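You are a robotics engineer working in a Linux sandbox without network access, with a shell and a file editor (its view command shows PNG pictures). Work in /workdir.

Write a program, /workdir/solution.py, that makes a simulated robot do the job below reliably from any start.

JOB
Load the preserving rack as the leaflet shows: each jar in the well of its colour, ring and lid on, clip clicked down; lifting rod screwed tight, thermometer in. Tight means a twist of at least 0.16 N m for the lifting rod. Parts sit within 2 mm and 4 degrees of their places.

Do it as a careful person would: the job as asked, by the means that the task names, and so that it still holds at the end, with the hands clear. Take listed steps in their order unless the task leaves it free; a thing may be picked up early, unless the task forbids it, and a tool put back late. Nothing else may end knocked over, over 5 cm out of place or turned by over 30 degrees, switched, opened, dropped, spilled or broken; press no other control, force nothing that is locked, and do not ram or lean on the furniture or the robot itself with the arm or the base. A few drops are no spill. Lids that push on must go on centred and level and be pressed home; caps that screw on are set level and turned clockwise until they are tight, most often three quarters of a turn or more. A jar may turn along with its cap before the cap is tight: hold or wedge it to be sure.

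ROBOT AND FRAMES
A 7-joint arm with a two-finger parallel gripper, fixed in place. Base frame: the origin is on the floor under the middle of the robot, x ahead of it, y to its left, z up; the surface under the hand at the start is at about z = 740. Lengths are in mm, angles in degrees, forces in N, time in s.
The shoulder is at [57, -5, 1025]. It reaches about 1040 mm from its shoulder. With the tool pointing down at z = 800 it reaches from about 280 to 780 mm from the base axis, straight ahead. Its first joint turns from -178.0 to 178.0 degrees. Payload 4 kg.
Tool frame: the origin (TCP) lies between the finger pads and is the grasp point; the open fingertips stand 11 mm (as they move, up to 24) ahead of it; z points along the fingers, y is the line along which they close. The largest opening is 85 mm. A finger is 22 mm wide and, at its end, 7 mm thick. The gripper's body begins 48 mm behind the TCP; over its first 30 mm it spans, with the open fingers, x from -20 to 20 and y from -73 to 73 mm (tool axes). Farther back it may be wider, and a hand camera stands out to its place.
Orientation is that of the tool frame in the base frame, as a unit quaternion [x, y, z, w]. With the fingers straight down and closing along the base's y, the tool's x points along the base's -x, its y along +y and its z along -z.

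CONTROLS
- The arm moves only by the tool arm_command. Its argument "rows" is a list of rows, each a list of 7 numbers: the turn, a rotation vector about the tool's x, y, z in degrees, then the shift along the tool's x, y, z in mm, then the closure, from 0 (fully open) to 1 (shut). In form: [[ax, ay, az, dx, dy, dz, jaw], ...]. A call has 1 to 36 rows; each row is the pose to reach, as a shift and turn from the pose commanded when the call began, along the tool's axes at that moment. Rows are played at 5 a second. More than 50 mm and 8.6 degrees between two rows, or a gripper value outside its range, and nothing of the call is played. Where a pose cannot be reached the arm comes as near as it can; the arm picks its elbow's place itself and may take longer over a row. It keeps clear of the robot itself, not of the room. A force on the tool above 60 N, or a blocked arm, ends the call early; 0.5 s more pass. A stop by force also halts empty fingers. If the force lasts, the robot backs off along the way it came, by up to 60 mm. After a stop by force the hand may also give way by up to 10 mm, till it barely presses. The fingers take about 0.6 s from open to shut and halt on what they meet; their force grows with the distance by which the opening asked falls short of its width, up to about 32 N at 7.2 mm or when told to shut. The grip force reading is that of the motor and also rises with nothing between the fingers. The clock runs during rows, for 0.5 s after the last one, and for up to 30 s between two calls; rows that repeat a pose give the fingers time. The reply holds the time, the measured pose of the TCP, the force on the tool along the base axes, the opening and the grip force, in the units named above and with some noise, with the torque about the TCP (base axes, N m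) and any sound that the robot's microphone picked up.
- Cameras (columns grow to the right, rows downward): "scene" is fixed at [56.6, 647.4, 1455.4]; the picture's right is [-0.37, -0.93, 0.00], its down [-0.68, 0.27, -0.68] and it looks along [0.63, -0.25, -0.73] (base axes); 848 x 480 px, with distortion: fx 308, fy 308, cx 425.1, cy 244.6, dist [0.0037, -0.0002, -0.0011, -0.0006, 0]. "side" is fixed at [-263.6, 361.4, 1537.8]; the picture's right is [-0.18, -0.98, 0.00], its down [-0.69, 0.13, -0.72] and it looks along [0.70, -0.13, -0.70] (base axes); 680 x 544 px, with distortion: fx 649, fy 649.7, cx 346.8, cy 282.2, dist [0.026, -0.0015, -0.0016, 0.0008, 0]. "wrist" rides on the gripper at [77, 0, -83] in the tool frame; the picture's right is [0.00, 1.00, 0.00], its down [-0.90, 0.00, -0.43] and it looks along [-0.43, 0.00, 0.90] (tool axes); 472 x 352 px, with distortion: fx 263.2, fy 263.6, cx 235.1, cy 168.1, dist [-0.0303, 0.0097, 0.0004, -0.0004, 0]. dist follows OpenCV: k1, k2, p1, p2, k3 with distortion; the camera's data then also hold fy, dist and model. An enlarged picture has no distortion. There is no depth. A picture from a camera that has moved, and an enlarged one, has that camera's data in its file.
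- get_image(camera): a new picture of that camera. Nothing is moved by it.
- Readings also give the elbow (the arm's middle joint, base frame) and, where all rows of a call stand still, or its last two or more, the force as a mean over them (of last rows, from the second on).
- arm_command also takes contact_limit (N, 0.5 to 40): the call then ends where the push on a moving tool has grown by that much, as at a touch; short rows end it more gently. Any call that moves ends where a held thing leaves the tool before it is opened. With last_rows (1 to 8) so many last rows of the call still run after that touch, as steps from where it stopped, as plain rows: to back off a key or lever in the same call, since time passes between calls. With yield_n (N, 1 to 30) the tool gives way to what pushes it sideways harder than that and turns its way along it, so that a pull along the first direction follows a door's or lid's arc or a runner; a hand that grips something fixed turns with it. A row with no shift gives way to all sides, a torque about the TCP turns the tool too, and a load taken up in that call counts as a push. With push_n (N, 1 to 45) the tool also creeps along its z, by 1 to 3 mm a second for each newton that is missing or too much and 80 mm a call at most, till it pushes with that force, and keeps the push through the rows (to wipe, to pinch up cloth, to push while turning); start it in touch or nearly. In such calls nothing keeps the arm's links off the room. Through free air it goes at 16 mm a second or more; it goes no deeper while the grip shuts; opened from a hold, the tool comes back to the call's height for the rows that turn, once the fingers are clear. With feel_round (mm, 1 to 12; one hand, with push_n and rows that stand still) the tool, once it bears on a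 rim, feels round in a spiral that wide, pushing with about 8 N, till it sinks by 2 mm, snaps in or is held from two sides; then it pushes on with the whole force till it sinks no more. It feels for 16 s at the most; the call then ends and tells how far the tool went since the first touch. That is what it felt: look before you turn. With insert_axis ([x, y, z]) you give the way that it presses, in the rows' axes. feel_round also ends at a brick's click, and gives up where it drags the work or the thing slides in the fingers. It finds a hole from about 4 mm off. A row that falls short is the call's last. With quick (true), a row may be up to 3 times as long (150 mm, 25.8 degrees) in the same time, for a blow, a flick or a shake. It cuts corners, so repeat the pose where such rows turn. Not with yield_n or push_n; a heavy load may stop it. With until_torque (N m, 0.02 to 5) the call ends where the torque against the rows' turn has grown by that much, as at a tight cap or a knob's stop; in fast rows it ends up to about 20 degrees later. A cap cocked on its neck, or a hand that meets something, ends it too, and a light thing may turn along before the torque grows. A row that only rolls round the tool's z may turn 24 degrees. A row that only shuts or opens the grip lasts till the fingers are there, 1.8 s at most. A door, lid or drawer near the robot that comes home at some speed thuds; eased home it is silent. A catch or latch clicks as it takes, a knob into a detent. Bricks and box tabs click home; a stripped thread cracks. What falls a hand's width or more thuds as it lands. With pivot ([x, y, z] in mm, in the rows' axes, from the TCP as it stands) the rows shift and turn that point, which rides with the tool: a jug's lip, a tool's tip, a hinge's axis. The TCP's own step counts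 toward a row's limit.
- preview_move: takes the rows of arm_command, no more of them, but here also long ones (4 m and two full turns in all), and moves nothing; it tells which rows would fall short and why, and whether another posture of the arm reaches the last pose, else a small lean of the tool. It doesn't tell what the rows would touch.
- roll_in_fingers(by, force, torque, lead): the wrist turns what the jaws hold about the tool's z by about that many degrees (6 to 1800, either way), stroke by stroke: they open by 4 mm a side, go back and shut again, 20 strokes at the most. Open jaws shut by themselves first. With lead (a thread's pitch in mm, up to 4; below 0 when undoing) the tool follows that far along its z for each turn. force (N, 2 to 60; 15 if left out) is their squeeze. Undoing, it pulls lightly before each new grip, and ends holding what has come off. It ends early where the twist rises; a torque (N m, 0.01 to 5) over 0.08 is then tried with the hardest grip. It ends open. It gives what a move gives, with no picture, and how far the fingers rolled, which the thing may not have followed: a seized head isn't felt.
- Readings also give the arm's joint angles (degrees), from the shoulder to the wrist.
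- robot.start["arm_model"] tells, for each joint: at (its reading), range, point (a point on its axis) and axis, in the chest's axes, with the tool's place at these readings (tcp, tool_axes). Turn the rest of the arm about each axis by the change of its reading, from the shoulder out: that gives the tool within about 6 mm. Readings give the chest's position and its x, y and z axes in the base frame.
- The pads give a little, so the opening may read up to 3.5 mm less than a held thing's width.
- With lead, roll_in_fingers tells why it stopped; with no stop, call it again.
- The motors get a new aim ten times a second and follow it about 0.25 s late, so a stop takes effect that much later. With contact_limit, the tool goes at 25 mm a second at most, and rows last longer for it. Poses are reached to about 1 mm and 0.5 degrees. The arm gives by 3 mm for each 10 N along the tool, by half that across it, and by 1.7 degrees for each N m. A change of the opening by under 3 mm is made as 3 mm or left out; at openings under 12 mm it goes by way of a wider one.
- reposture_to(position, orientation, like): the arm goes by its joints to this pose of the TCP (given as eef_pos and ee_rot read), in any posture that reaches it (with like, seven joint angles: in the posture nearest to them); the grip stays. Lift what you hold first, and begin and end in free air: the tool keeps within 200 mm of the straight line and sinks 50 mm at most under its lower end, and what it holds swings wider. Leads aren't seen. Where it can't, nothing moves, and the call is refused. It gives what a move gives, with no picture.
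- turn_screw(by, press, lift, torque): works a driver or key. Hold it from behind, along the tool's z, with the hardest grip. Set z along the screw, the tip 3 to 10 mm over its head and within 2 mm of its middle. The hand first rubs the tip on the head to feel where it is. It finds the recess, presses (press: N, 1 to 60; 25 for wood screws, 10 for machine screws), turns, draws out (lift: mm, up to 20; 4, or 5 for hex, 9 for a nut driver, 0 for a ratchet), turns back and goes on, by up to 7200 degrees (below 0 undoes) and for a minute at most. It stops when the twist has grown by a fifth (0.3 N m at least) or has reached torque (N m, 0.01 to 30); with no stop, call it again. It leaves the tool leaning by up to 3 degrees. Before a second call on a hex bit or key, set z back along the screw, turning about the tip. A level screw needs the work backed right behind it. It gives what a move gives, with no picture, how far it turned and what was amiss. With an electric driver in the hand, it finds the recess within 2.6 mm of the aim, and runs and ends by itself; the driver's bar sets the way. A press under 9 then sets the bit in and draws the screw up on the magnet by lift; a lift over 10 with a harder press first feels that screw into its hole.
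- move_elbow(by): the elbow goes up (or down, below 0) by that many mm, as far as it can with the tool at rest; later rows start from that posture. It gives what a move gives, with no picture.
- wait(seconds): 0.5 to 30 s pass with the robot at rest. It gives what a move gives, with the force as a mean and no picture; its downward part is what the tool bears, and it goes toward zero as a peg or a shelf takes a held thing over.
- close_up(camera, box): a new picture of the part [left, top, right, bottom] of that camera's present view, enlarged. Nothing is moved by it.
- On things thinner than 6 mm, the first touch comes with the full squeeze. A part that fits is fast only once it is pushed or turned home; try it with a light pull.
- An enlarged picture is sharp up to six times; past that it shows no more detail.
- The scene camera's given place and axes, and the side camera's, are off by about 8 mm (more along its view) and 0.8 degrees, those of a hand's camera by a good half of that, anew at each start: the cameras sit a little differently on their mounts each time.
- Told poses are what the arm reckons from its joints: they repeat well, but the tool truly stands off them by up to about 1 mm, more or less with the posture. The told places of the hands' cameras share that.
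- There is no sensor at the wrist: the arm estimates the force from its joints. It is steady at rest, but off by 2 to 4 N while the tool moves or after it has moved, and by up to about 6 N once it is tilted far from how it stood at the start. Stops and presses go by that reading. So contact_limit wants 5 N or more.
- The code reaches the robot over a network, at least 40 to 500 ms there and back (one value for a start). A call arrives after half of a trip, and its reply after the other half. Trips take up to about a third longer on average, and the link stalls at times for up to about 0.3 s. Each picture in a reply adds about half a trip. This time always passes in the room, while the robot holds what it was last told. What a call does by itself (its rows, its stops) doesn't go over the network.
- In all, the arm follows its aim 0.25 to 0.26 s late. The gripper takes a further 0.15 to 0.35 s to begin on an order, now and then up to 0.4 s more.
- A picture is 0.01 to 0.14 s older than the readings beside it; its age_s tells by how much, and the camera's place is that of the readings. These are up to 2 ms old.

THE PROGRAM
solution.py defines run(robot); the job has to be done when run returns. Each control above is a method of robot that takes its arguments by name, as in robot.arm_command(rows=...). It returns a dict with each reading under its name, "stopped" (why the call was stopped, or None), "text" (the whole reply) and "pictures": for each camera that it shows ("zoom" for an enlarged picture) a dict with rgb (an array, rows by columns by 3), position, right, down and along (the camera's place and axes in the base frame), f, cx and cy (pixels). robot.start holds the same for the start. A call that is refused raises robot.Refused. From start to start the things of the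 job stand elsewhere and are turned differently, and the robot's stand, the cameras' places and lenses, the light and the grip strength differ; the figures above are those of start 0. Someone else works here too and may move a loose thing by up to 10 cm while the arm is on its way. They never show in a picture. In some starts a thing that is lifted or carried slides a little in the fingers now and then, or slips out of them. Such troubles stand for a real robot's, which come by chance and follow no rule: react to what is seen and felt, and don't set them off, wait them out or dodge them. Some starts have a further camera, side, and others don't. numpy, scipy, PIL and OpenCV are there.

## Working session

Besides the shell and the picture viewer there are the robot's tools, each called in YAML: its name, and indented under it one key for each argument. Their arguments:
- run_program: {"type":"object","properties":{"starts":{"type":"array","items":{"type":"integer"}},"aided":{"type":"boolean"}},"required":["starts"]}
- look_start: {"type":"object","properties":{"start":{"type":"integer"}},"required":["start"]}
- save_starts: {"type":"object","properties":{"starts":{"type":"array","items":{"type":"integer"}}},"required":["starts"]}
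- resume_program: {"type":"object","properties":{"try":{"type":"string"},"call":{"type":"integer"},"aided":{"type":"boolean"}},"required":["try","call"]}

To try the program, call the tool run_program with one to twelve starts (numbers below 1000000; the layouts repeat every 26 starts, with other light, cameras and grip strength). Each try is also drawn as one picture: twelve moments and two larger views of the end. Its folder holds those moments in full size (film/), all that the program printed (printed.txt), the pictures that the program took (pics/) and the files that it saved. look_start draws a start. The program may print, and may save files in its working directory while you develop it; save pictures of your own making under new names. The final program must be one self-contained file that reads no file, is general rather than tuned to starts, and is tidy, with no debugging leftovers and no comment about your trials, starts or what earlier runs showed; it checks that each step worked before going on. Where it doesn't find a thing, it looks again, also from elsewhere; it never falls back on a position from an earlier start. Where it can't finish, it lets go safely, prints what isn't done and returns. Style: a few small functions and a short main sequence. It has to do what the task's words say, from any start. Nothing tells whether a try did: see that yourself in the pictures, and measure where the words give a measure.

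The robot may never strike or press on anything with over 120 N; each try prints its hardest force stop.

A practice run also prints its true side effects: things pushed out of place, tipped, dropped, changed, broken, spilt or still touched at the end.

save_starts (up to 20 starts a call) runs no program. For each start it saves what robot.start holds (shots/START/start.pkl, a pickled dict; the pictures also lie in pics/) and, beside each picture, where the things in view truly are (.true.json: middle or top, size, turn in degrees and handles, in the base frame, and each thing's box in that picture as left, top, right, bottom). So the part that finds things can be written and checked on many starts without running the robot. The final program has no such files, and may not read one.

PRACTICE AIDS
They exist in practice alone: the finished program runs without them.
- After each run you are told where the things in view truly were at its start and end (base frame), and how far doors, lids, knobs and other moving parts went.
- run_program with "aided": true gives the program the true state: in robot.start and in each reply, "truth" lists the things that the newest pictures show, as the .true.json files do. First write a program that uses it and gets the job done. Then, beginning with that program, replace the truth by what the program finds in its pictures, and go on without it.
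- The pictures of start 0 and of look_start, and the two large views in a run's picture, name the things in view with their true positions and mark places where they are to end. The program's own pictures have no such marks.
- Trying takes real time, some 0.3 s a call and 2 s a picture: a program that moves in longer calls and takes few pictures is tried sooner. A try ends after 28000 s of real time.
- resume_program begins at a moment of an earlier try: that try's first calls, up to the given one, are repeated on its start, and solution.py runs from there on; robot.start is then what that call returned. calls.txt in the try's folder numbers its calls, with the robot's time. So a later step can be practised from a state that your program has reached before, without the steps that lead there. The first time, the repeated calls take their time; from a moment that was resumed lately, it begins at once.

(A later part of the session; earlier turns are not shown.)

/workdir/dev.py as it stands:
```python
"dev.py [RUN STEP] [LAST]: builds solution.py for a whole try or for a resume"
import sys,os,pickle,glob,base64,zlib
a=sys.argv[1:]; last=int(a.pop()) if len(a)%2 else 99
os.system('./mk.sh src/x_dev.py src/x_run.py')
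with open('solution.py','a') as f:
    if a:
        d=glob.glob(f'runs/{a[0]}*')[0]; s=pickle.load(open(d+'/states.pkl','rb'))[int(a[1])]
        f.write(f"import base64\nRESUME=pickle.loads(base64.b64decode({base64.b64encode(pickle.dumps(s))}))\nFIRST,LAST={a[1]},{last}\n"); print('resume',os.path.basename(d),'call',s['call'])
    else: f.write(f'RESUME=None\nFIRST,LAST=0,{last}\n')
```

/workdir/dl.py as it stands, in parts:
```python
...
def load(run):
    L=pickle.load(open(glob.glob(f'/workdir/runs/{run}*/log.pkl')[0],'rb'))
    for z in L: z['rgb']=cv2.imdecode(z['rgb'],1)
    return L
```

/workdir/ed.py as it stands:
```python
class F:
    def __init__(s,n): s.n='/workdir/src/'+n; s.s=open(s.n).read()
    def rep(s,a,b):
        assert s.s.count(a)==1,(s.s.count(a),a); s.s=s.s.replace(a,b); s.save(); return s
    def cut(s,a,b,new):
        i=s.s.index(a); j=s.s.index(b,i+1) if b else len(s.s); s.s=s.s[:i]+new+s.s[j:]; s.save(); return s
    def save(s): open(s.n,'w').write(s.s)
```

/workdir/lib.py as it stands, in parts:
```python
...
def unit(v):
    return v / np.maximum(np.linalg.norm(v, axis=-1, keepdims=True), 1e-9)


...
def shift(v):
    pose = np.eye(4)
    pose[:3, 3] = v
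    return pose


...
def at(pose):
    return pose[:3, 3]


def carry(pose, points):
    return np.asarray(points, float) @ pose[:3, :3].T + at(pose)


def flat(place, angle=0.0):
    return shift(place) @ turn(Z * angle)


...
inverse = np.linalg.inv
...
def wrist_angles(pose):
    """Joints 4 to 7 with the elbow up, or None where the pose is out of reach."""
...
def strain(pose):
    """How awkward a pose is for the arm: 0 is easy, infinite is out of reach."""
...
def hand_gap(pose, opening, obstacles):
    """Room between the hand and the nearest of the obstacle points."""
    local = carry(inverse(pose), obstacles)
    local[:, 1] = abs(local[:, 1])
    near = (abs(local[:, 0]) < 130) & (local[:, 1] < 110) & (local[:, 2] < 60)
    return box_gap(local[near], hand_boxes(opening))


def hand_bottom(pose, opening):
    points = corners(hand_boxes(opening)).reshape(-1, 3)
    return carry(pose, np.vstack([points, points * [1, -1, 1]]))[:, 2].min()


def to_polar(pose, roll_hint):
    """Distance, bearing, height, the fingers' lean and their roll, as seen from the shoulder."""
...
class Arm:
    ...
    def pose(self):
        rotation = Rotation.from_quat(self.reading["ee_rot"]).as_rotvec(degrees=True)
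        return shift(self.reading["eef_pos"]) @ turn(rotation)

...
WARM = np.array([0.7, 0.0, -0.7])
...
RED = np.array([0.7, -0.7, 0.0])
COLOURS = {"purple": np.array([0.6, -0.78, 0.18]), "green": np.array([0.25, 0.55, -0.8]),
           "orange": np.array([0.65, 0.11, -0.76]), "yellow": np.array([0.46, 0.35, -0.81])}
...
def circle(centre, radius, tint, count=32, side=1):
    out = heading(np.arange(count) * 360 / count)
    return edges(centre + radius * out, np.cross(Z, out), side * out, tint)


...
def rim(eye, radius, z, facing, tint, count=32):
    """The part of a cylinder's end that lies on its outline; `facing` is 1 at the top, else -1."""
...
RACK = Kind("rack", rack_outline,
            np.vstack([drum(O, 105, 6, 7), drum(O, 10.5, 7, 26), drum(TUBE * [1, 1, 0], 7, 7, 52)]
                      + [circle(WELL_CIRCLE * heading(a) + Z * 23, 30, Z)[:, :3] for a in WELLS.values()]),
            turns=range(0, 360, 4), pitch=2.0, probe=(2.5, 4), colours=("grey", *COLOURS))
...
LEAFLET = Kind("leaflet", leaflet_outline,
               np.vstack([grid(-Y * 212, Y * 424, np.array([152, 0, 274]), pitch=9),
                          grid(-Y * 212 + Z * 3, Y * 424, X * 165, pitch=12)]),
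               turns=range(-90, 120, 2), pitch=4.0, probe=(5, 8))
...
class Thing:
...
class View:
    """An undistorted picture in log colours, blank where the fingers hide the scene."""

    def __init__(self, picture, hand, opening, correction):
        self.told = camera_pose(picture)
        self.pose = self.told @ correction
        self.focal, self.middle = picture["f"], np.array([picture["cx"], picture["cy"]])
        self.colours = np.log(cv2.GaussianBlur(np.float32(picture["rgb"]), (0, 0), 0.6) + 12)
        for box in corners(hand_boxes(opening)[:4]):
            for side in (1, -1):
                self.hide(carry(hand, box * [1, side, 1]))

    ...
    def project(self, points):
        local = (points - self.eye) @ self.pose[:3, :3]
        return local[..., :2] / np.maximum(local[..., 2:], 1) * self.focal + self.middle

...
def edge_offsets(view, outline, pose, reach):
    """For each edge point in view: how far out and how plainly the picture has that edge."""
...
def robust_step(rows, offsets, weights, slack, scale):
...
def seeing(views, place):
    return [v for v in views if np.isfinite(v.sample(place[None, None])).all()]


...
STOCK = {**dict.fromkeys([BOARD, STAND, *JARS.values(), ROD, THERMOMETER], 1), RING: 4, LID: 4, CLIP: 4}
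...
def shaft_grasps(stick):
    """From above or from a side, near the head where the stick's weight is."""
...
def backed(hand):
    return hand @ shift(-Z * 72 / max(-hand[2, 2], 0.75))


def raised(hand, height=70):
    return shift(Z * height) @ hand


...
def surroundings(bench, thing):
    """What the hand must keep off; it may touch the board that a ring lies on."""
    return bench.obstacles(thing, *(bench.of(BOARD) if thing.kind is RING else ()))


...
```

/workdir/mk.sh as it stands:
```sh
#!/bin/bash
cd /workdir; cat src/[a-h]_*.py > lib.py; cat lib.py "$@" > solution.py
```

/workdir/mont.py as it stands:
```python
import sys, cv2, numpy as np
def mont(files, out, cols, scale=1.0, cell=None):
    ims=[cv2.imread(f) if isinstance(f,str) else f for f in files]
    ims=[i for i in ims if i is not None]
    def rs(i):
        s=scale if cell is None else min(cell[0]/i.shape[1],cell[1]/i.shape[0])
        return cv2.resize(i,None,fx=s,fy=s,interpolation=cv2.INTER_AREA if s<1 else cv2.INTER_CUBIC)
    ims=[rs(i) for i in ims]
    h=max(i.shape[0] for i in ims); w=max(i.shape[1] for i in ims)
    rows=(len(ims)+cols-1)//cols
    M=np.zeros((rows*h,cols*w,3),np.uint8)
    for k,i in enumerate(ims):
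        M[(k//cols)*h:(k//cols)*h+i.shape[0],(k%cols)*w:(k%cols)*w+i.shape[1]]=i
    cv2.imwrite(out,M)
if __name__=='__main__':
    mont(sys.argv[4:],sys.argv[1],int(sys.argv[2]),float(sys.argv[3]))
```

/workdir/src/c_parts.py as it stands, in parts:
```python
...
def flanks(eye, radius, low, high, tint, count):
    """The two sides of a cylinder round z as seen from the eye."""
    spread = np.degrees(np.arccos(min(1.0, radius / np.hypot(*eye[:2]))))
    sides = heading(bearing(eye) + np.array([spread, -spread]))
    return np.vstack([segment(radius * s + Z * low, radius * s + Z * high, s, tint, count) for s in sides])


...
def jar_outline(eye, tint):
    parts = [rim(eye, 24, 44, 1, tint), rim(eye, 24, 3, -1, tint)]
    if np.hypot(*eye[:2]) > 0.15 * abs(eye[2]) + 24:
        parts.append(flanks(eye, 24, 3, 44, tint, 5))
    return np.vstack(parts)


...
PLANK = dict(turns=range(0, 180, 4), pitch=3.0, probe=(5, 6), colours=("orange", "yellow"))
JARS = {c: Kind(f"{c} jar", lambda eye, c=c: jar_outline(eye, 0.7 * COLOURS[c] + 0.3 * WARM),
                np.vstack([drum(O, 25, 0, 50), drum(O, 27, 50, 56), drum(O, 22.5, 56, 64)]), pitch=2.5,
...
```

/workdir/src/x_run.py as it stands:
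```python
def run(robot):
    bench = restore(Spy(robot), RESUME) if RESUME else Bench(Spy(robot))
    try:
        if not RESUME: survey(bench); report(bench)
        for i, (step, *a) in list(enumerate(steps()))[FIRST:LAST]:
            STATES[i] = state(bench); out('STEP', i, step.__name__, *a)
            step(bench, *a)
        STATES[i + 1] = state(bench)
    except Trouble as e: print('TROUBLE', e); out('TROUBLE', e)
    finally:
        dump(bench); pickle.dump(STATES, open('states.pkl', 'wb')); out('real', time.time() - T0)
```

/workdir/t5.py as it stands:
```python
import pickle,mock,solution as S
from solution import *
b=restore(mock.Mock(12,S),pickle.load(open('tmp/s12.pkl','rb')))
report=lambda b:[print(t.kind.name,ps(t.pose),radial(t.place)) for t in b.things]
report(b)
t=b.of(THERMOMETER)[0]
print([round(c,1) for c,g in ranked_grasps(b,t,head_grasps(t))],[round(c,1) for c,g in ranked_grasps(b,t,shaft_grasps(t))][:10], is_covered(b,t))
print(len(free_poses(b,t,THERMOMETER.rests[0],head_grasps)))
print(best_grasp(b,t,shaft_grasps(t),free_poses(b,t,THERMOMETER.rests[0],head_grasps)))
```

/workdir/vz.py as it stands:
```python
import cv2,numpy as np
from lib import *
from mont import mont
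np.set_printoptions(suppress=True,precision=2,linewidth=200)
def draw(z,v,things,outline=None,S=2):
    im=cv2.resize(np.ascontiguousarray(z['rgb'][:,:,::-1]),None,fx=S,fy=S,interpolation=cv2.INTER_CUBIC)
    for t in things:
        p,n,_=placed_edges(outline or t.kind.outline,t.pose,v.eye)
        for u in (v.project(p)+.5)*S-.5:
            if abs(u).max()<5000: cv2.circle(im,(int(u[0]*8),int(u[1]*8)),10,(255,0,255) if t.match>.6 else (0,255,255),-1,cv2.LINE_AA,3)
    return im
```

```bash
cd /workdir; cat >> t5.py <<'E'
print(t.pose)
ob=surroundings(b,t)
for g in shaft_grasps(t):
    h=t.pose@g.pose
    if wrist_angles(h):
        poses=h,backed(h),raised(h)
        print(to_polar(h,0).round(),[round(strain(p),1) for p in poses],round(hand_bottom(h,22),1),[round(hand_gap(p,22,ob),1) for p in poses])
E
python t5.py | tail -n +26 | head -60; python - <<'E'
import sys; sys.path.insert(0,'/workdir')
from mont import mont
mont(['/workdir/shots/12/pics/000_scene.png','/workdir/shots/12/pics/000_side.png'],'/workdir/tmp/m.png',2,1)
E
```

```text
[[  0.1   0.6   0.8 949.7]
 [ -0.1   0.8  -0.6 157.2]
 [ -1.   -0.    0.2 761.3]
 [  0.    0.    0.    1. ]]
[875.  11. 773. -12. -31. -48.] [np.float64(0.4), np.float64(0.2), np.float64(0.7)] 743.1 [np.float64(-1.2), np.float64(30.4), np.float64(31.4)]
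[873.  12. 773. -24. -41. -51.] [np.float64(0.2), np.float64(0.3), np.float64(0.2)] 744.7 [np.float64(-1.2), np.float64(18.6), np.float64(30.1)]
[874.  11. 771.  10. -32. -45.] [np.float64(0.1), np.float64(0.1), np.float64(0.3)] 739.4 [np.float64(-8.6), np.float64(20.8), np.float64(30.9)]
[872.  11. 771.  -2. -42. -49.] [np.float64(0.7), np.float64(1.1), np.float64(0.3)] 739.4 [np.float64(-8.7), np.float64(23.5), np.float64(25.2)]
[870.  11. 771. -15. -51. -54.] [np.float64(2.5), np.float64(3.6), np.float64(1.1)] 741.0 [np.float64(-10.0), np.float64(12.3), np.float64(21.6)]
[872.  11. 768.  22. -42. -44.] [np.float64(0.0), np.float64(0.1), np.float64(0.0)] 736.2 [np.float64(-12.5), np.float64(15.2), np.float64(21.3)]
[870.  11. 768.   9. -53. -51.] [np.float64(2.7), np.float64(2.9), np.float64(1.6)] 735.9 [np.float64(-16.2), np.float64(12.4), np.float64(21.1)]
[868.  11. 768.  -6. -62. -57.] [np.float64(2.8), np.float64(2.8), np.float64(2.8)] 732.7 [np.float64(-12.0), np.float64(5.2), np.float64(19.9)]
[865.  12. 770. -12. -31. -49.] [np.float64(0.2), np.float64(0.2), np.float64(0.2)] 740.2 [np.float64(-1.2), np.float64(20.7), np.float64(33.2)]
[863.  12. 770. -24. -40. -51.] [np.float64(0.3), np.float64(0.3), np.float64(0.2)] 741.8 [np.float64(-3.3), np.float64(18.2), np.float64(26.9)]
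[863.  12. 768.  10. -32. -46.] [np.float64(0.1), np.float64(0.1), np.float64(0.1)] 736.5 [np.float64(-10.2), np.float64(22.0), np.float64(31.4)]
[861.  12. 768.  -2. -42. -50.] [np.float64(0.9), np.float64(1.2), np.float64(0.4)] 736.5 [np.float64(-10.5), np.float64(17.8), np.float64(28.0)]
[859.  12. 768. -15. -51. -55.] [np.float64(2.8), np.float64(3.7), np.float64(1.5)] 738.0 [np.float64(-12.0), np.float64(10.7), np.float64(25.1)]
[861.  12. 765.  21. -42. -45.] [np.float64(0.0), np.float64(0.1), np.float64(0.0)] 733.3 [np.float64(-13.6), np.float64(15.0), np.float64(21.3)]
[859.  12. 765.   8. -53. -51.] [np.float64(2.8), np.float64(2.9), np.float64(2.2)] 732.9 [np.float64(-11.9), np.float64(11.1), np.float64(21.1)]
[857.  12. 765.  -7. -62. -58.] [np.float64(2.8), np.float64(2.8), np.float64(2.8)] 729.8 [np.float64(-17.0), np.float64(0.9), np.float64(21.0)]
[852.  14. 767. -34. -29. -49.] [np.float64(1.3), np.float64(0.2), np.float64(1.3)] 742.3 [np.float64(-9.3), np.float64(-2.8), np.float64(2.7)]
[850.  13. 766. -13. -31. -50.] [np.float64(0.2), np.float64(0.2), np.float64(0.2)] 736.2 [np.float64(-4.8), np.float64(19.6), np.float64(28.8)]
[848.  13. 766. -25. -40. -52.] [np.float64(0.3), np.float64(0.3), np.float64(0.2)] 737.8 [np.float64(-7.1), np.float64(16.2), np.float64(18.6)]
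[849.  13. 764.   9. -32. -47.] [np.float64(0.1), np.float64(0.1), np.float64(0.1)] 732.5 [np.float64(-6.6), np.float64(16.0), np.float64(25.9)]
[847.  13. 764.  -3. -42. -51.] [np.float64(1.1), np.float64(1.4), np.float64(0.7)] 732.5 [np.float64(-9.5), np.float64(14.7), np.float64(21.4)]
[845.  13. 764. -16. -51. -56.] [np.float64(3.2), np.float64(2.7), np.float64(2.0)] 734.0 [np.float64(-16.5), np.float64(9.8), np.float64(17.8)]
[848.  13. 762.  32. -31. -40.] [np.float64(0.1), np.float64(0.0), np.float64(0.1)] 730.7 [np.float64(-14.9), np.float64(14.8), np.float64(21.1)]
[848.  13. 762.  32. -31. 140.] [np.float64(2.6), np.float64(2.5), np.float64(2.3)] 730.7 [np.float64(-14.9), np.float64(14.8), np.float64(21.1)]
[846.  13. 761.  20. -43. -46.] [np.float64(0.0), np.float64(0.1), np.float64(0.0)] 729.3 [np.float64(-10.0), np.float64(12.0), np.float64(16.1)]
[844.  13. 761.   7. -53. -52.] [np.float64(2.8), np.float64(2.9), np.float64(2.6)] 728.9 [np.float64(-15.4), np.float64(6.8), np.float64(14.9)]
[842.  13. 761.  -8. -61. -59.] [np.float64(2.8), np.float64(2.8), np.float64(2.8)] 725.8 [np.float64(-19.7), np.float64(-0.3), np.float64(11.9)]
```

View /workdir/tmp/m.png

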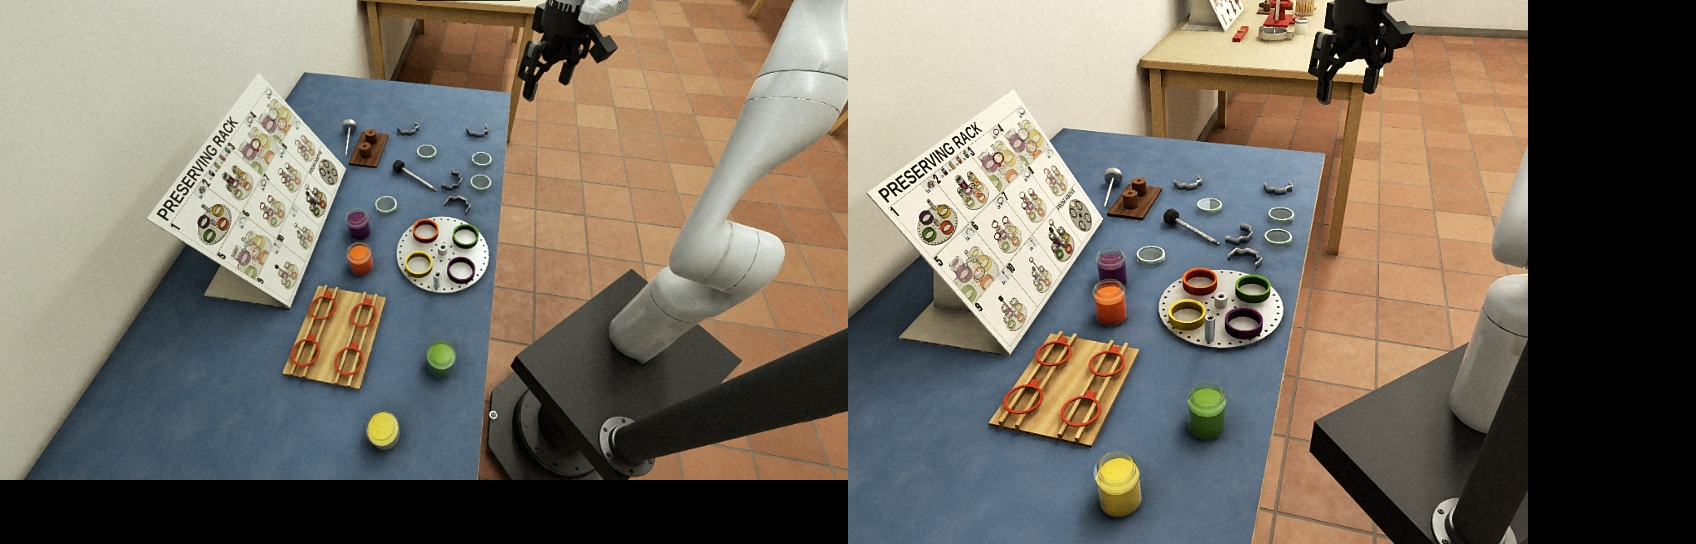

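```bash
cd /workdir; python dev.py 7
```

```text
(no output)
```

run_program:
  starts: [12]
  aided: true

```text
start 12: the program ran to its end; ended at 137 s after 97 calls; force stops 0; side effects: none; picture: runs/019_start12/film.png
truly, at the start (base frame, mm): preserving rack middle [436.0, 192.0, 766.0], turned 46.0 degrees; green baby food jar middle [233.0, 345.0, 772.0], turned -55.0 degrees; rubber sealing ring middle [335.0, 482.0, 756.0], turned 44.0 degrees; glass jar lid middle [557.0, -21.0, 746.0], turned -18.0 degrees; orange baby food jar middle [511.0, 360.0, 772.0], turned 97.0 degrees; rubber sealing ring middle [401.0, 414.0, 756.0], turned 44.0 degrees; glass jar lid middle [625.0, -80.0, 746.0], turned -125.0 degrees; yellow baby food jar middle [190.0, 493.0, 772.0], turned -152.0 degrees; rubber sealing ring middle [396.0, 542.0, 756.0], turned 44.0 degrees; glass jar lid middle [632.0, 224.0, 746.0], turned 147.0 degrees; purple baby food jar middle [598.0, 317.0, 772.0], turned 40.0 degrees; rubber sealing ring middle [463.0, 474.0, 756.0], turned 44.0 degrees; glass jar lid middle [738.0, 27.0, 746.0], turned 137.0 degrees; preserving thermometer middle [907.0, 186.0, 752.0], turned 54.0 degrees; spring clip middle [603.0, 36.0, 748.0], turned -63.0 degrees; spring clip middle [530.0, 73.0, 748.0], turned 24.0 degrees
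truly, at the end (base frame, mm): preserving rack middle [436.0, 192.0, 766.0], turned 46.0 degrees; green baby food jar middle [233.0, 345.0, 772.0], turned -55.0 degrees; rubber sealing ring middle [335.0, 482.0, 756.0], turned 44.0 degrees; glass jar lid middle [557.0, -21.0, 746.0], turned -18.0 degrees; orange baby food jar middle [511.0, 360.0, 772.0], turned 97.0 degrees; rubber sealing ring middle [401.0, 414.0, 756.0], turned 44.0 degrees; glass jar lid middle [625.0, -80.0, 746.0], turned -125.0 degrees; yellow baby food jar middle [190.0, 493.0, 772.0], turned -152.0 degrees; rubber sealing ring middle [396.0, 542.0, 756.0], turned 44.0 degrees; glass jar lid middle [632.0, 224.0, 746.0], turned 147.0 degrees; purple baby food jar middle [598.0, 317.0, 772.0], turned 40.0 degrees; rubber sealing ring middle [463.0, 474.0, 756.0], turned 44.0 degrees; glass jar lid middle [738.0, 27.0, 746.0], turned 137.0 degrees; preserving thermometer middle [907.0, 186.0, 752.0], turned 54.0 degrees; spring clip middle [603.0, 36.0, 748.0], turned -63.0 degrees; spring clip middle [530.0, 73.0, 748.0], turned 24.0 degrees
TROUBLE the purple jar is not where it was
```

```bash
cd /workdir; cat > sh.py <<'E'
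"sh.py RUN first last [cols] [S]: pictures with fits (yellow before, magenta after)"
import sys; from vz import *; from dl import *; import lib
L=load(sys.argv[1]); K={k.name:k for k in (*STOCK,RACK,LEAFLET)}
idx=[int(i) for i in sys.argv[2].split(',')] if ',' in sys.argv[2] else list(range(len(L)))[slice(*[int(x) if x else None for x in sys.argv[2].split(':')])]
ims=[]
for i in idx:
    z=L[i]; v=View(z,z['tool'],z['width'],z['correction'])
    im=draw(z,v,[Thing(K[n],p1,1) for n,p0,p1,m in z['fits'][:1]] if len(sys.argv)<6 else [],S=float(sys.argv[4]) if len(sys.argv)>4 else 1)
    cv2.putText(im,f"{i%len(L)} {z['name']} "+' '.join(f'{m:.2f}' for *_,m in z['fits']),(4,16),0,.55,(0,255,255),2); ims.append(im)
mont(ims,'tmp/m.png',int(sys.argv[3]) if len(sys.argv)>3 else 3,1)
E
cat runs/019*/log.txt | cut -c1-220; python sh.py 019 -3: 3
```

```text
[1]    repo [507.3, -55.7, 1030.0] F [1.4, -0.5, 0.6] w 85.1   [-6.4, 20.4, 1.2, 84.2, -0.4, 75.5, 0.3]
[94] correction [-3.7 -1.3 -0.5] [0.31, 0.38, -0.57]
[94]   rack [436.9 192.7 740. ] yaw 135.9 tilt 0.0 m 0.62 v4 TRUE [436.0, 192.0, 766.0]
[94]   leaflet [657.5 389.  740. ] yaw 46.5 tilt 0.0 m 0.87 v4 
[94]   ring board [398.8 479.7 740. ] yaw 134.4 tilt 0.0 m 0.97 v5 
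[94]   stand [846.3 152.6 740. ] yaw 135.0 tilt 0.0 m 0.99 v4 
[94]   purple jar [599.2 317.8 740. ] yaw 0.0 tilt 0.0 m 0.54 v5 TRUE [598.0, 317.0, 772.0]
[94]   green jar [233.3 346.2 740. ] yaw 0.0 tilt 0.0 m 0.74 v4 TRUE [233.0, 345.0, 772.0]
[94]   orange jar [511.5 360.6 740. ] yaw 0.0 tilt 0.0 m 0.93 v5 TRUE [511.0, 360.0, 772.0]
[94]   yellow jar [190.4 494.3 740. ] yaw 0.0 tilt 0.0 m 0.91 v3 TRUE [190.0, 493.0, 772.0]
[94]   lifting rod [721.6 127.1 756.4] yaw 17.5 tilt 84.2 m 0.87 v5 
[94]   thermometer [950.2 157.5 759. ] yaw -35.0 tilt 81.3 m 0.74 v2 TRUE [907.0, 186.0, 752.0]
[94]   ring [398.  419.1 755. ] yaw -44.9 tilt 0.0 m 0.86 v4 TRUE [401.0, 414.0, 756.0]
[94]   ring [331.4 487.  755. ] yaw -47.1 tilt 0.0 m 0.85 v4 TRUE [335.0, 482.0, 756.0]
[94]   ring [393.  547.2 755. ] yaw -45.8 tilt 0.0 m 0.83 v5 TRUE [396.0, 542.0, 756.0]
[94]   ring [459.7 479.3 755. ] yaw -46.0 tilt 0.0 m 0.77 v4 TRUE [463.0, 474.0, 756.0]
[94]   lid [625.9 -78.9 740. ] yaw 0.0 tilt 0.0 m 0.95 v2 TRUE [625.0, -80.0, 746.0]
[94]   lid [738.3  27.6 740. ] yaw 0.0 tilt 0.0 m 0.95 v3 TRUE [738.0, 27.0, 746.0] 
[94]   lid [558.2 -19.6 740. ] yaw 0.0 tilt 0.0 m 0.92 v2 TRUE [557.0, -21.0, 746.0]
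[94]   lid [633.2 224.4 740. ] yaw 0.0 tilt 0.0 m 0.92 v5 TRUE [632.0, 224.0, 746.0]
[94]   clip [530.8  74.6 748. ] yaw 24.0 tilt 90.0 m 1.00 v2 TRUE [530.0, 73.0, 748.0] 
[94]   clip [604.9  36.7 748. ] yaw -63.5 tilt 90.0 m 0.98 v4 TRUE [603.0, 36.0, 748.0] 
[94]   clip [ 726.2 -149.5  748. ] yaw -112.1 tilt 90.0 m 0.98 v2 
[94]   clip [851.3  11.5 748. ] yaw -97.7 tilt 90.0 m 0.96 v5 
[94] STEP 0 seat_jar purple
[94] take purple jar polar [626.  31. 792.   0.   0.  -1.] open 74 cost 0.0 t 71
[97]   look_again #31 purple jar m 0.31 d [-2.8 -0.6  0. ] [0. 0. 0.] [596.4 317.2 740. ] yaw 0.0 tilt 0.0 TRUE [598.0, 317.0, 772.0] yaw 40.0 tilt 0 z [740.0, 804.0]
[97] TROUBLE the purple jar is not where it was
[97] real 78.77065849304199
```

View /workdir/tmp/m.png

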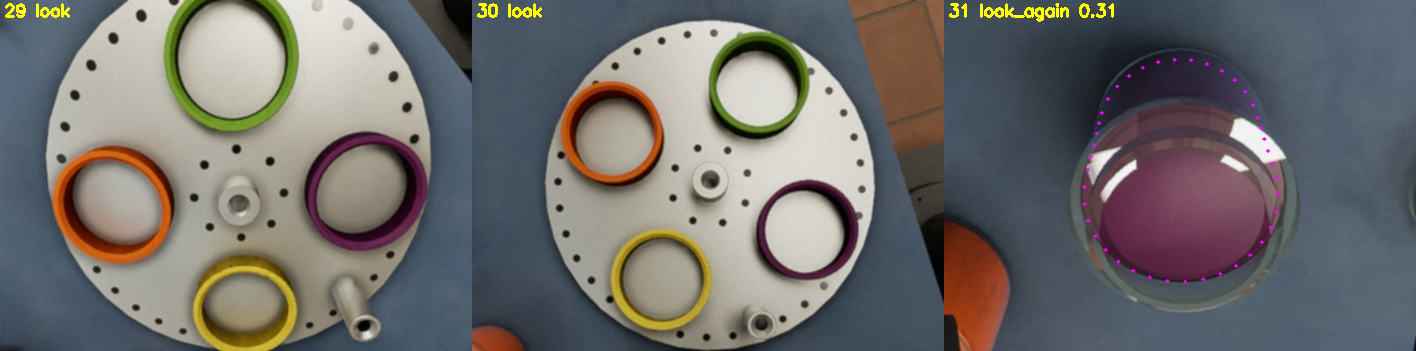

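```bash
cd /workdir; cat > t6.py <<'E'
from vz import *; from dl import *
L=load('019'); z=L[31]; v=View(z,z['tool'],z['width'],z['correction'])
P=flat(np.array([599,318,740.]))
im0=cv2.resize(np.ascontiguousarray(z['rgb'][:,:,::-1]),None,fx=2,fy=2,interpolation=cv2.INTER_CUBIC)
im0=np.uint8(255*(im0/255)**.6); im=im0.copy()
for r,h,c in [(25,0,(0,255,255)),(24,44,(0,255,0)),(27,50,(255,255,0)),(27,56,(255,0,0)),(22.5,64,(0,0,255))]:
    for u in v.project(carry(P,circle(Z*h,r,Z,60)[:,:3])): cv2.circle(im,(int(u[0]*2+.5),int(u[1]*2+.5)),1,c,-1)
t=np.uint8(np.clip(np.nan_to_num(v.colours@RED)*300+128,0,255)); t=cv2.cvtColor(cv2.resize(t,None,fx=2,fy=2),8)
mont([i[50:680,200:760] for i in (im0,im,t)],'tmp/m.png',3,.9)
E
python t6.py
```

```text
(no output)
```

View /workdir/tmp/m.png

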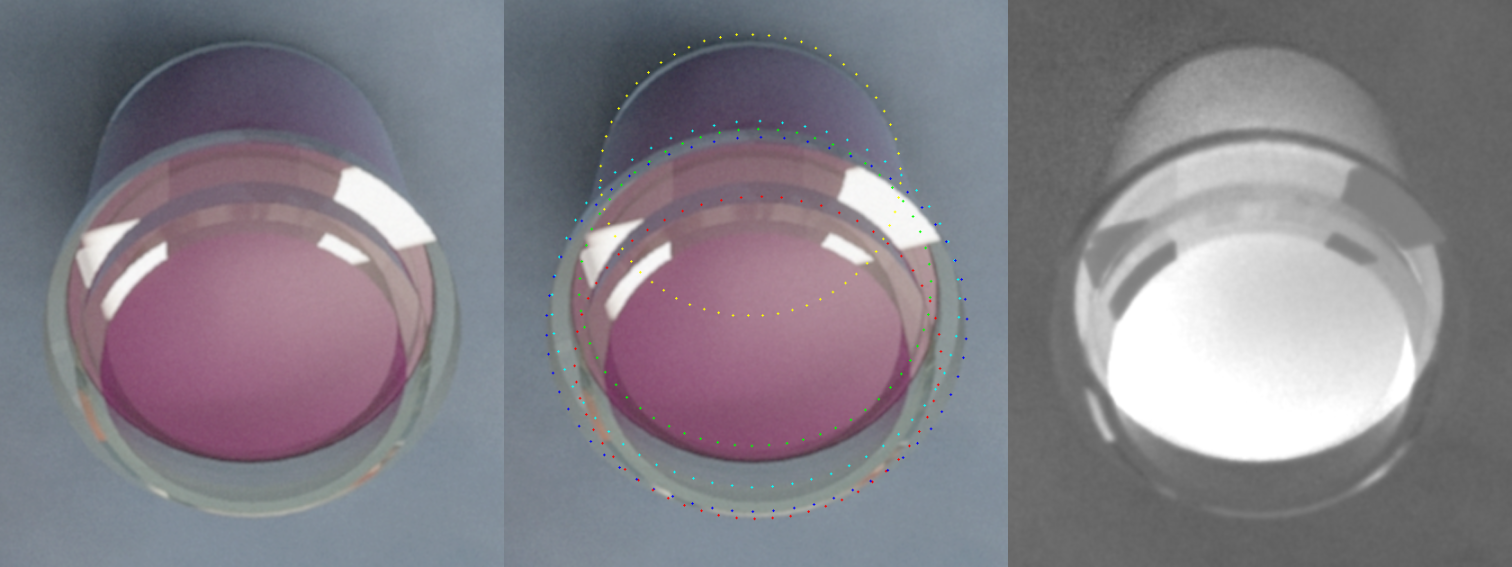

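```bash
cd /workdir; cat t2.py | head -40; cat > t6.py <<'E'
from vz import *; from dl import *; import lib
from scipy.optimize import minimize
L=load('019'); C=L[31]['correction']; V=[View(z,z['tool'],z['width'],C) for z in L]
tr={'purple':(599,318),'green':(234,346),'orange':(512,361),'yellow':(191,494)}
def outline(eye,d,tint):
    return np.vstack([rim(eye,d[0],d[1],1,tint),rim(eye,d[2],d[3],-1,tint)])
for c,p in tr.items():
  P=flat(np.r_[p,740.]); vs=seeing(V,at(P))
  for name,tint in (('old',0.7*COLOURS[c]+.3*WARM),('own',COLOURS[c]),('red',RED)):
    d=np.array([24,47,23.5,3.]); pose=P
    for it in range(8):
        rows=[];offs=[];w=[]
        for v in vs:
            o=lambda eye:outline(eye,d,tint)
            pts,n,off,pl,px,_=edge_offsets(v,o,pose,4 if it<3 else 2)
            loc=carry(inverse(pose),pts); top=loc[:,2]>20; rad=(unit(loc*[1,1,0])*n).sum(1)
            rows.append(np.c_[n[:,:2],rad*top,n[:,2]*top,rad*~top,n[:,2]*~top]); offs.append(off); w.append(pl)
        rows,offs,w=map(np.concatenate,(rows,offs,w)); s=robust_step(rows,offs,w,np.array([5,5,3,5,3,5.]),.6)
        pose=shift([*s[:2],0])@pose; d+=s[2:]
    print(c,name,len(vs),at(pose)[:2]-p,d,'plain',w.mean().round(2),'agree',(w*(abs(offs)<1)).mean().round(2))
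E
python t6.py
```

```text
from vz import *; from dl import *; import time, pickle
L=load('017'); V=[View(z,z['tool'],z['width'],np.eye(4)) for z in L]
sub=lambda n:[v for v,z in zip(V,L) if z['name']==n]
hull=table_outline(sub('wide')); on=lambda p:depth_in(hull,p)>-10
rack=locate(RACK,sub('wide'),on,1)
C,rack=calibrate(rack[0],sub('cal')); print(at(C),turn_of(C),rack.place,bearing(rack.pose[:3,0]),rack.match)
for v in sub('cal'):
    o=edge_offsets(v,rack_marks,rack.pose,1.2); print(np.median(o[2]).round(2),np.median(abs(o[2]-np.median(o[2]))).round(2),end=' | ')
print()
for v in V: v.pose=v.told@C
T=sub('tile')
def dims(make,d0,pose,views,slack,reaches=(8,5,3,2,1.5,1.5)):
    d=np.array(d0,float)
    for r in reaches:
        R=[];O_=[];W=[]
        for v in views:
            p,n,o,w,_=edge_offsets(v,lambda e:make(e,*d),pose,r); pa=placed_edges(lambda e:make(e,*d),pose,v.eye)[0]
            idx=[np.argmin(np.linalg.norm(pa-q,axis=1)) for q in p]; J=[]
            for k in range(len(d)):
                dd=d.copy(); dd[k]+=1e-4; pb=placed_edges(lambda e:make(e,*dd),pose,v.eye)[0]; J.append(((pb-pa)[idx]*n).sum(1)*1e4 if len(p) else [])
            R.append(np.c_[motion_rows(pose,p,n),np.array(J).T.reshape(len(p),len(d))]); O_.append(o); W.append(w)
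        R,O_,W=np.vstack(R),np.concatenate(O_),np.concatenate(W)
        s=robust_step(R,O_,W,np.r_[slack,[5]*len(d)],r/3); pose=pose@small_move(s); d+=s[6:]
    return d,at(pose),np.median(abs(R@s-O_)),np.median(W)
if __name__=='__main__':
  print('board',dims(lambda e,l,w,z:rectangle(l,w,z,WARM),[190,155,6],flat([399,478,740],134),T,[20,20,0,0,0,5],(12,12,8,4,2,2)))
  print('stand',dims(lambda e,l,w,z:rectangle(l,w,z,WARM),[140,80,6],flat([845,152,740],134),T,[20,20,0,0,0,5],(12,12,8,4,2,2)))
  def jo(e,t,r,lo,hi):
    P=[rim(e,r,hi,1,t),rim(e,r,lo,-1,t)]
    if np.hypot(*e[:2]) > 0.15*abs(e[2])+24: P.append(flanks(e,r,lo,hi,t,5))
    return np.vstack(P)
  for c,p in (('purple',(598.6,318)),('orange',(511,361)),('green',(234,346)),('yellow',(191,492))):
    print(c,dims(lambda e,*d:jo(e,COLOURS[c],*d),[23.5,3,45],flat([*p,740]),T,[20,20,0,0,0,0]),[ (lambda x:x-x.mean())(v.sample(np.array([[[*p,785]]]))[0,0]) for v in seeing(T,np.array([*p,785]))][:2])
  print('table',[(lambda x:x-x.mean())(v.sample(np.array([[[680,120,740]]]))[0,0]) for v in seeing(T,np.array([680,120,740]))][:2])
  print('wells',dims(lambda e,R,a,b,z:np.vstack([band(R*heading(WELLS[c])+Z*z,a,b,COLOURS[c],12) for c in WELLS]),[66.5,26.5,30.5,23],rack.pose,sub('cal'),[0]*6,(2,2,2)))
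  print('dots',dims(lambda e,R,r,a:np.vstack([circle(p+Z*7,a,-LIGHT,6) for p in [R*heading(a) for a in range(0,360,10)]+[r*heading(a) for a in range(0,360,45)]]),[97,25,2.3],rack.pose,sub('cal'),[0]*6,(1.2,)*3))
  print('tube',dims(lambda e,x,y,z,r:circle(np.array([x,y,z]),r,-LIGHT),[88,0,52,3.5],rack.pose,sub('cal'),[0]*6,(2,1.2,1.2)))
  print('boss',dims(lambda e,x,y,z,r:circle(np.array([x,y,z]),r,-LIGHT),[0,0,26,4.5],rack.pose,sub('cal'),[0]*6,(2,1.2,1.2)))
  print('leaf',dims(lambda e,w,b:np.vstack([segment((0,-w,2),(0,w,2),-X,PALE,30)]+[segment((0,s*w,2),(b,s*w,272),Y*s,PALE,20) for s in (1,-1)]),[205,145],flat([665,385,740],46),T,[20,20,0,0,0,5],(20,20,12,8,4,2,2)))
purple old 8 [-0.53 -0.1 ] [24.92 44.92 23.4   2.62] plain 0.75 agree 0.68
purple own 8 [-0.51 -0.07] [24.75 45.15 23.6   3.09] plain 0.81 agree 0.7
purple red 8 [-0.55 -0.08] [24.86 45.03 23.46  2.68] plain 0.83 agree 0.73
green old 4 [-0.48  0.19] [25.36 43.7  25.16  4.42] plain 0.82 agree 0.72
green own 4 [-0.44  0.14] [25.37 43.73 25.06  4.53] plain 0.85 agree 0.74
green red 4 [-7.32 -3.22] [23.92 46.97 24.14  5.75] plain 0.06 agree 0.05
orange old 8 [-0.28 -0.36] [25.28 45.16 25.58  5.27] plain 1.0 agree 0.94
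orange own 8 [-0.28 -0.33] [25.28 45.05 25.57  5.23] plain 1.0 agree 0.93
orange red 8 [-0.27 -0.23] [25.19 48.16 25.99  4.93] plain 0.99 agree 0.95
yellow old 3 [-0.46  0.26] [26.17 43.04 25.51  0.48] plain 0.99 agree 0.92
yellow own 3 [-0.44  0.22] [26.18 42.96 25.47  0.7 ] plain 0.99 agree 0.94
yellow red 3 [-0.22  0.34] [26.69 43.44 25.9  -1.13] plain 0.47 agree 0.43
```

```bash
cd /workdir; python - <<'E'
from ed import F
F('c_parts.py').rep("rim(eye, 24, 44, 1, tint), rim(eye, 24, 3, -1, tint)","rim(eye, 24.9, 45, 1, tint), rim(eye, 24.3, 3.5, -1, tint)").rep("flanks(eye, 24, 3, 44, tint, 5)","flanks(eye, 24.6, 3.5, 45, tint, 5)").rep("jar_outline(eye, 0.7 * COLOURS[c] + 0.3 * WARM)","jar_outline(eye, 0.85 * COLOURS[c] + 0.15 * WARM)")
E
python dev.py 019 0 7
```

```text
resume 019_start12 call 94
```

resume_program:
  try: "019_start12"
  call: 94
  aided: true

```text
start 12: the program ran to its end; ended at 248 s after 97 calls; force stops 0; side effects: none; picture: runs/020_start12/film.png
truly, at the start (base frame, mm): preserving rack middle [436.0, 192.0, 766.0], turned 46.0 degrees; green baby food jar middle [233.0, 345.0, 772.0], turned -55.0 degrees; rubber sealing ring middle [335.0, 482.0, 756.0], turned 44.0 degrees; glass jar lid middle [557.0, -21.0, 746.0], turned -18.0 degrees; orange baby food jar middle [511.0, 360.0, 772.0], turned 97.0 degrees; rubber sealing ring middle [401.0, 414.0, 756.0], turned 44.0 degrees; glass jar lid middle [625.0, -80.0, 746.0], turned -125.0 degrees; yellow baby food jar middle [190.0, 493.0, 772.0], turned -152.0 degrees; rubber sealing ring middle [396.0, 542.0, 756.0], turned 44.0 degrees; glass jar lid middle [632.0, 224.0, 746.0], turned 147.0 degrees; purple baby food jar middle [598.0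, 317.0, 772.0], turned 40.0 degrees; rubber sealing ring middle [463.0, 474.0, 756.0], turned 44.0 degrees; glass jar lid middle [738.0, 27.0, 746.0], turned 137.0 degrees; preserving thermometer middle [907.0, 186.0, 752.0], turned 54.0 degrees; spring clip middle [603.0, 36.0, 748.0], turned -63.0 degrees; spring clip middle [530.0, 73.0, 748.0], turned 24.0 degrees
truly, at the end (base frame, mm): preserving rack middle [436.0, 192.0, 766.0], turned 46.0 degrees; green baby food jar middle [438.0, 126.0, 779.0], turned -115.0 degrees; rubber sealing ring middle [335.0, 482.0, 756.0], turned 44.0 degrees; glass jar lid middle [557.0, -21.0, 746.0], turned -18.0 degrees; orange baby food jar middle [503.0, 192.0, 779.0], turned 70.0 degrees; rubber sealing ring middle [507.0, 189.0, 804.0], turned 47.0 degrees; glass jar lid middle [625.0, -80.0, 746.0], turned -125.0 degrees; yellow baby food jar middle [436.0, 259.0, 779.0], turned 149.0 degrees; rubber sealing ring middle [396.0, 542.0, 756.0], turned 44.0 degrees; glass jar lid middle [632.0, 224.0, 746.0], turned 147.0 degrees; purple baby food jar middle [370.0, 191.0, 779.0], turned 41.0 degrees; rubber sealing ring middle [463.0, 474.0, 756.0], turned 44.0 degrees; glass jar lid middle [738.0, 27.0, 746.0], turned 137.0 degrees; preserving thermometer middle [907.0, 186.0, 752.0], turned 54.0 degrees; spring clip middle [603.0, 36.0, 748.0], turned -63.0 degrees; spring clip middle [530.0, 73.0, 748.0], turned 24.0 degrees
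TROUBLE the ring sits 3.2 mm off
```

```bash
cd /workdir; cat runs/020*/log.txt | cut -c1-200
```

```text
[94] STEP 0 seat_jar purple
[94] take purple jar polar [626.  31. 792.   0.   0.  -1.] open 74 cost 0.0 t 30
[97]   look_again #0 purple jar m 0.51 d [-1.1 -0.1  0. ] [0. 0. 0.] [598.1 317.7 740. ] yaw 0.0 tilt 0.0 TRUE [598.0, 317.0, 772.0] yaw 40.0 tilt 0 z [740.0, 804.0]
[102]   width 52.8
[105]   regauge #1 purple jar m 0.17 d [ 1.1 -0.  -3.3] [ 0.1  0.8 -0. ] [372.9 191.7 796.1] yaw 1.1 tilt 0.7 TRUE [371.0, 191.0, 825.0] yaw 42.0 tilt 0 z [793.0, 857.0]
[108]    arm_ [370.9, 191.6, 799.6] F [1.2, 0.4, -0.3] w 52.8 stopped in row 2: TOUCH  
[108]   lower [365.  32. 799.   0.   0.  -1.] err [ 0.4 -0.1  0.2] [ 0.2 -0.2 -0.2]
[111] STEP 1 seat_jar green
[111] take green jar polar [387.  63. 792.   0.   0.  -3.] open 74 cost 0.0 t 42
[114]   look_again #3 green jar m 0.62 d [ 0.  -0.7  0. ] [0. 0. 0.] [233.3 345.5 740. ] yaw 0.0 tilt 0.0 TRUE [233.0, 345.0, 772.0] yaw -55.0 tilt 0 z [740.0, 804.0]
[119]   width 53.6
[122]   regauge #4 green jar m 0.54 d [ 0.1 -0.1 -1.6] [ 0.   1.5 -0. ] [438.7 126.3 793.9] yaw -59.4 tilt 1.7 TRUE [436.0, 126.0, 824.0] yaw -115.0 tilt 0 z [792.0, 856.0]
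[125]    arm_ [438.9, 125.9, 799.1] F [1.5, -0.9, 2.3] w 53.6 stopped in row 2: TOUCH  
[125]   lower [399.  18. 798.   1.   1. -17.] err [ 0.8 -0.2  1.6] [-0.1  0.3 -0. ]
[128] STEP 2 seat_jar orange
[128] take orange jar polar [578.  39. 792.  -0.  -0.   6.] open 74 cost 0.0 t 52
[131]   look_again #6 orange jar m 0.84 d [ 0.2 -0.3  0. ] [0. 0. 0.] [511.7 360.3 740. ] yaw 0.0 tilt 0.0 TRUE [511.0, 360.0, 772.0] yaw 97.0 tilt 0 z [740.0, 804.0]
[136]   width 53.2
[139]   regauge #7 orange jar m 0.79 d [-1.2 -0.5 -1.1] [ 0.4  3.7 -0. ] [504.5 194.7 793.6] yaw -29.2 tilt 3.7 TRUE [502.0, 194.0, 825.0] yaw 68.0 tilt 0 z [792.0, 857.0]
[142]    arm_ [505.4, 193.7, 800.8] F [1.0, 0.1, -2.0] w 53.2 stopped in row 2: TOUCH  
[142]   lower [486.  24. 798.  -0.   4.  -8.] err [ 0.2 -0.1  2.5] [-0.3 -0.3  0. ]
[145] STEP 3 seat_jar yellow
[145] take yellow jar polar [511.  75. 792.   0.   0.  -0.] open 74 cost 0.0 t 62
[148]   look_again #9 yellow jar m 0.79 d [ 0.2 -0.3  0. ] [0. 0. 0.] [190.6 494.  740. ] yaw 0.0 tilt 0.0 TRUE [190.0, 493.0, 772.0] yaw -152.0 tilt 0 z [740.0, 804.0]
[153]   width 53.6
[156]   regauge #10 yellow jar m 0.85 d [-1.8 -0.2 -0.7] [ 0.2  3.3 -0. ] [437.  259.4 793.5] yaw -59.2 tilt 3.2 TRUE [435.0, 259.0, 825.0] yaw 149.0 tilt 0 z [792.0, 857.0]
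[159]    arm_ [438.6, 259.2, 800.6] F [1.3, 0.0, 1.9] w 53.6 stopped in row 2: TOUCH  
[159]   lower [458.  34. 799.   1.   3. -18.] err [ 0.9 -0.3  1.6] [ 0.3 -0.  -0.1]
[162] STEP 4 seat_ring orange
[162] take ring polar [536.  47. 779.  -0.  -0.  88.] open 19 cost 0.0 t 72
[165]   look_again #12 ring m 0.95 d [ 0.8 -0.7  0. ] [ 0.   0.  -1.1] [398.1 418.  755. ] yaw -46.0 tilt 0.0 TRUE [401.0, 414.0, 756.0] yaw 44.0 tilt 0 z [755.0, 757.0]
[170]   width 12.0
[174] take ring polar [500.  52. 772.   0.   0.  -6.] open 19 cost 0.0 t 83
[177]   look_again #13 ring m 0.80 d [ 0.7 -0.9  0. ] [0. 0. 1.] [397.  419.2 755. ] yaw -133.9 tilt 0.0 TRUE [393.0, 415.0, 756.0] yaw -44.0 tilt 0 z [755.0, 757.0]
[182]   width 12.0
[185]   regauge #14 ring m 0.75 d [ 0.4  0.1 -0.8] [-0.1  1.1  0.1] [503.6 193.3 848.8] yaw -44.1 tilt 1.3 TRUE [507.0, 189.0, 848.0] yaw 46.0 tilt 1 z [847.0, 850.0]
[191]   look_again #15 ring m 0.98 d [-0.1  0.7  1.6] [ 0.3 -0.7  0.2] [502.9 193.5 805.7] yaw -43.6 tilt 0.8 TRUE [507.0, 189.0, 804.0] yaw 47.0 tilt 0 z [803.0, 805.0]
[191] TROUBLE the ring sits 3.2 mm off
[191] real 95.92049050331116
```

```bash
cd /workdir; python sh.py 020 0:16 4 0.8
```

```text
(no output)
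```

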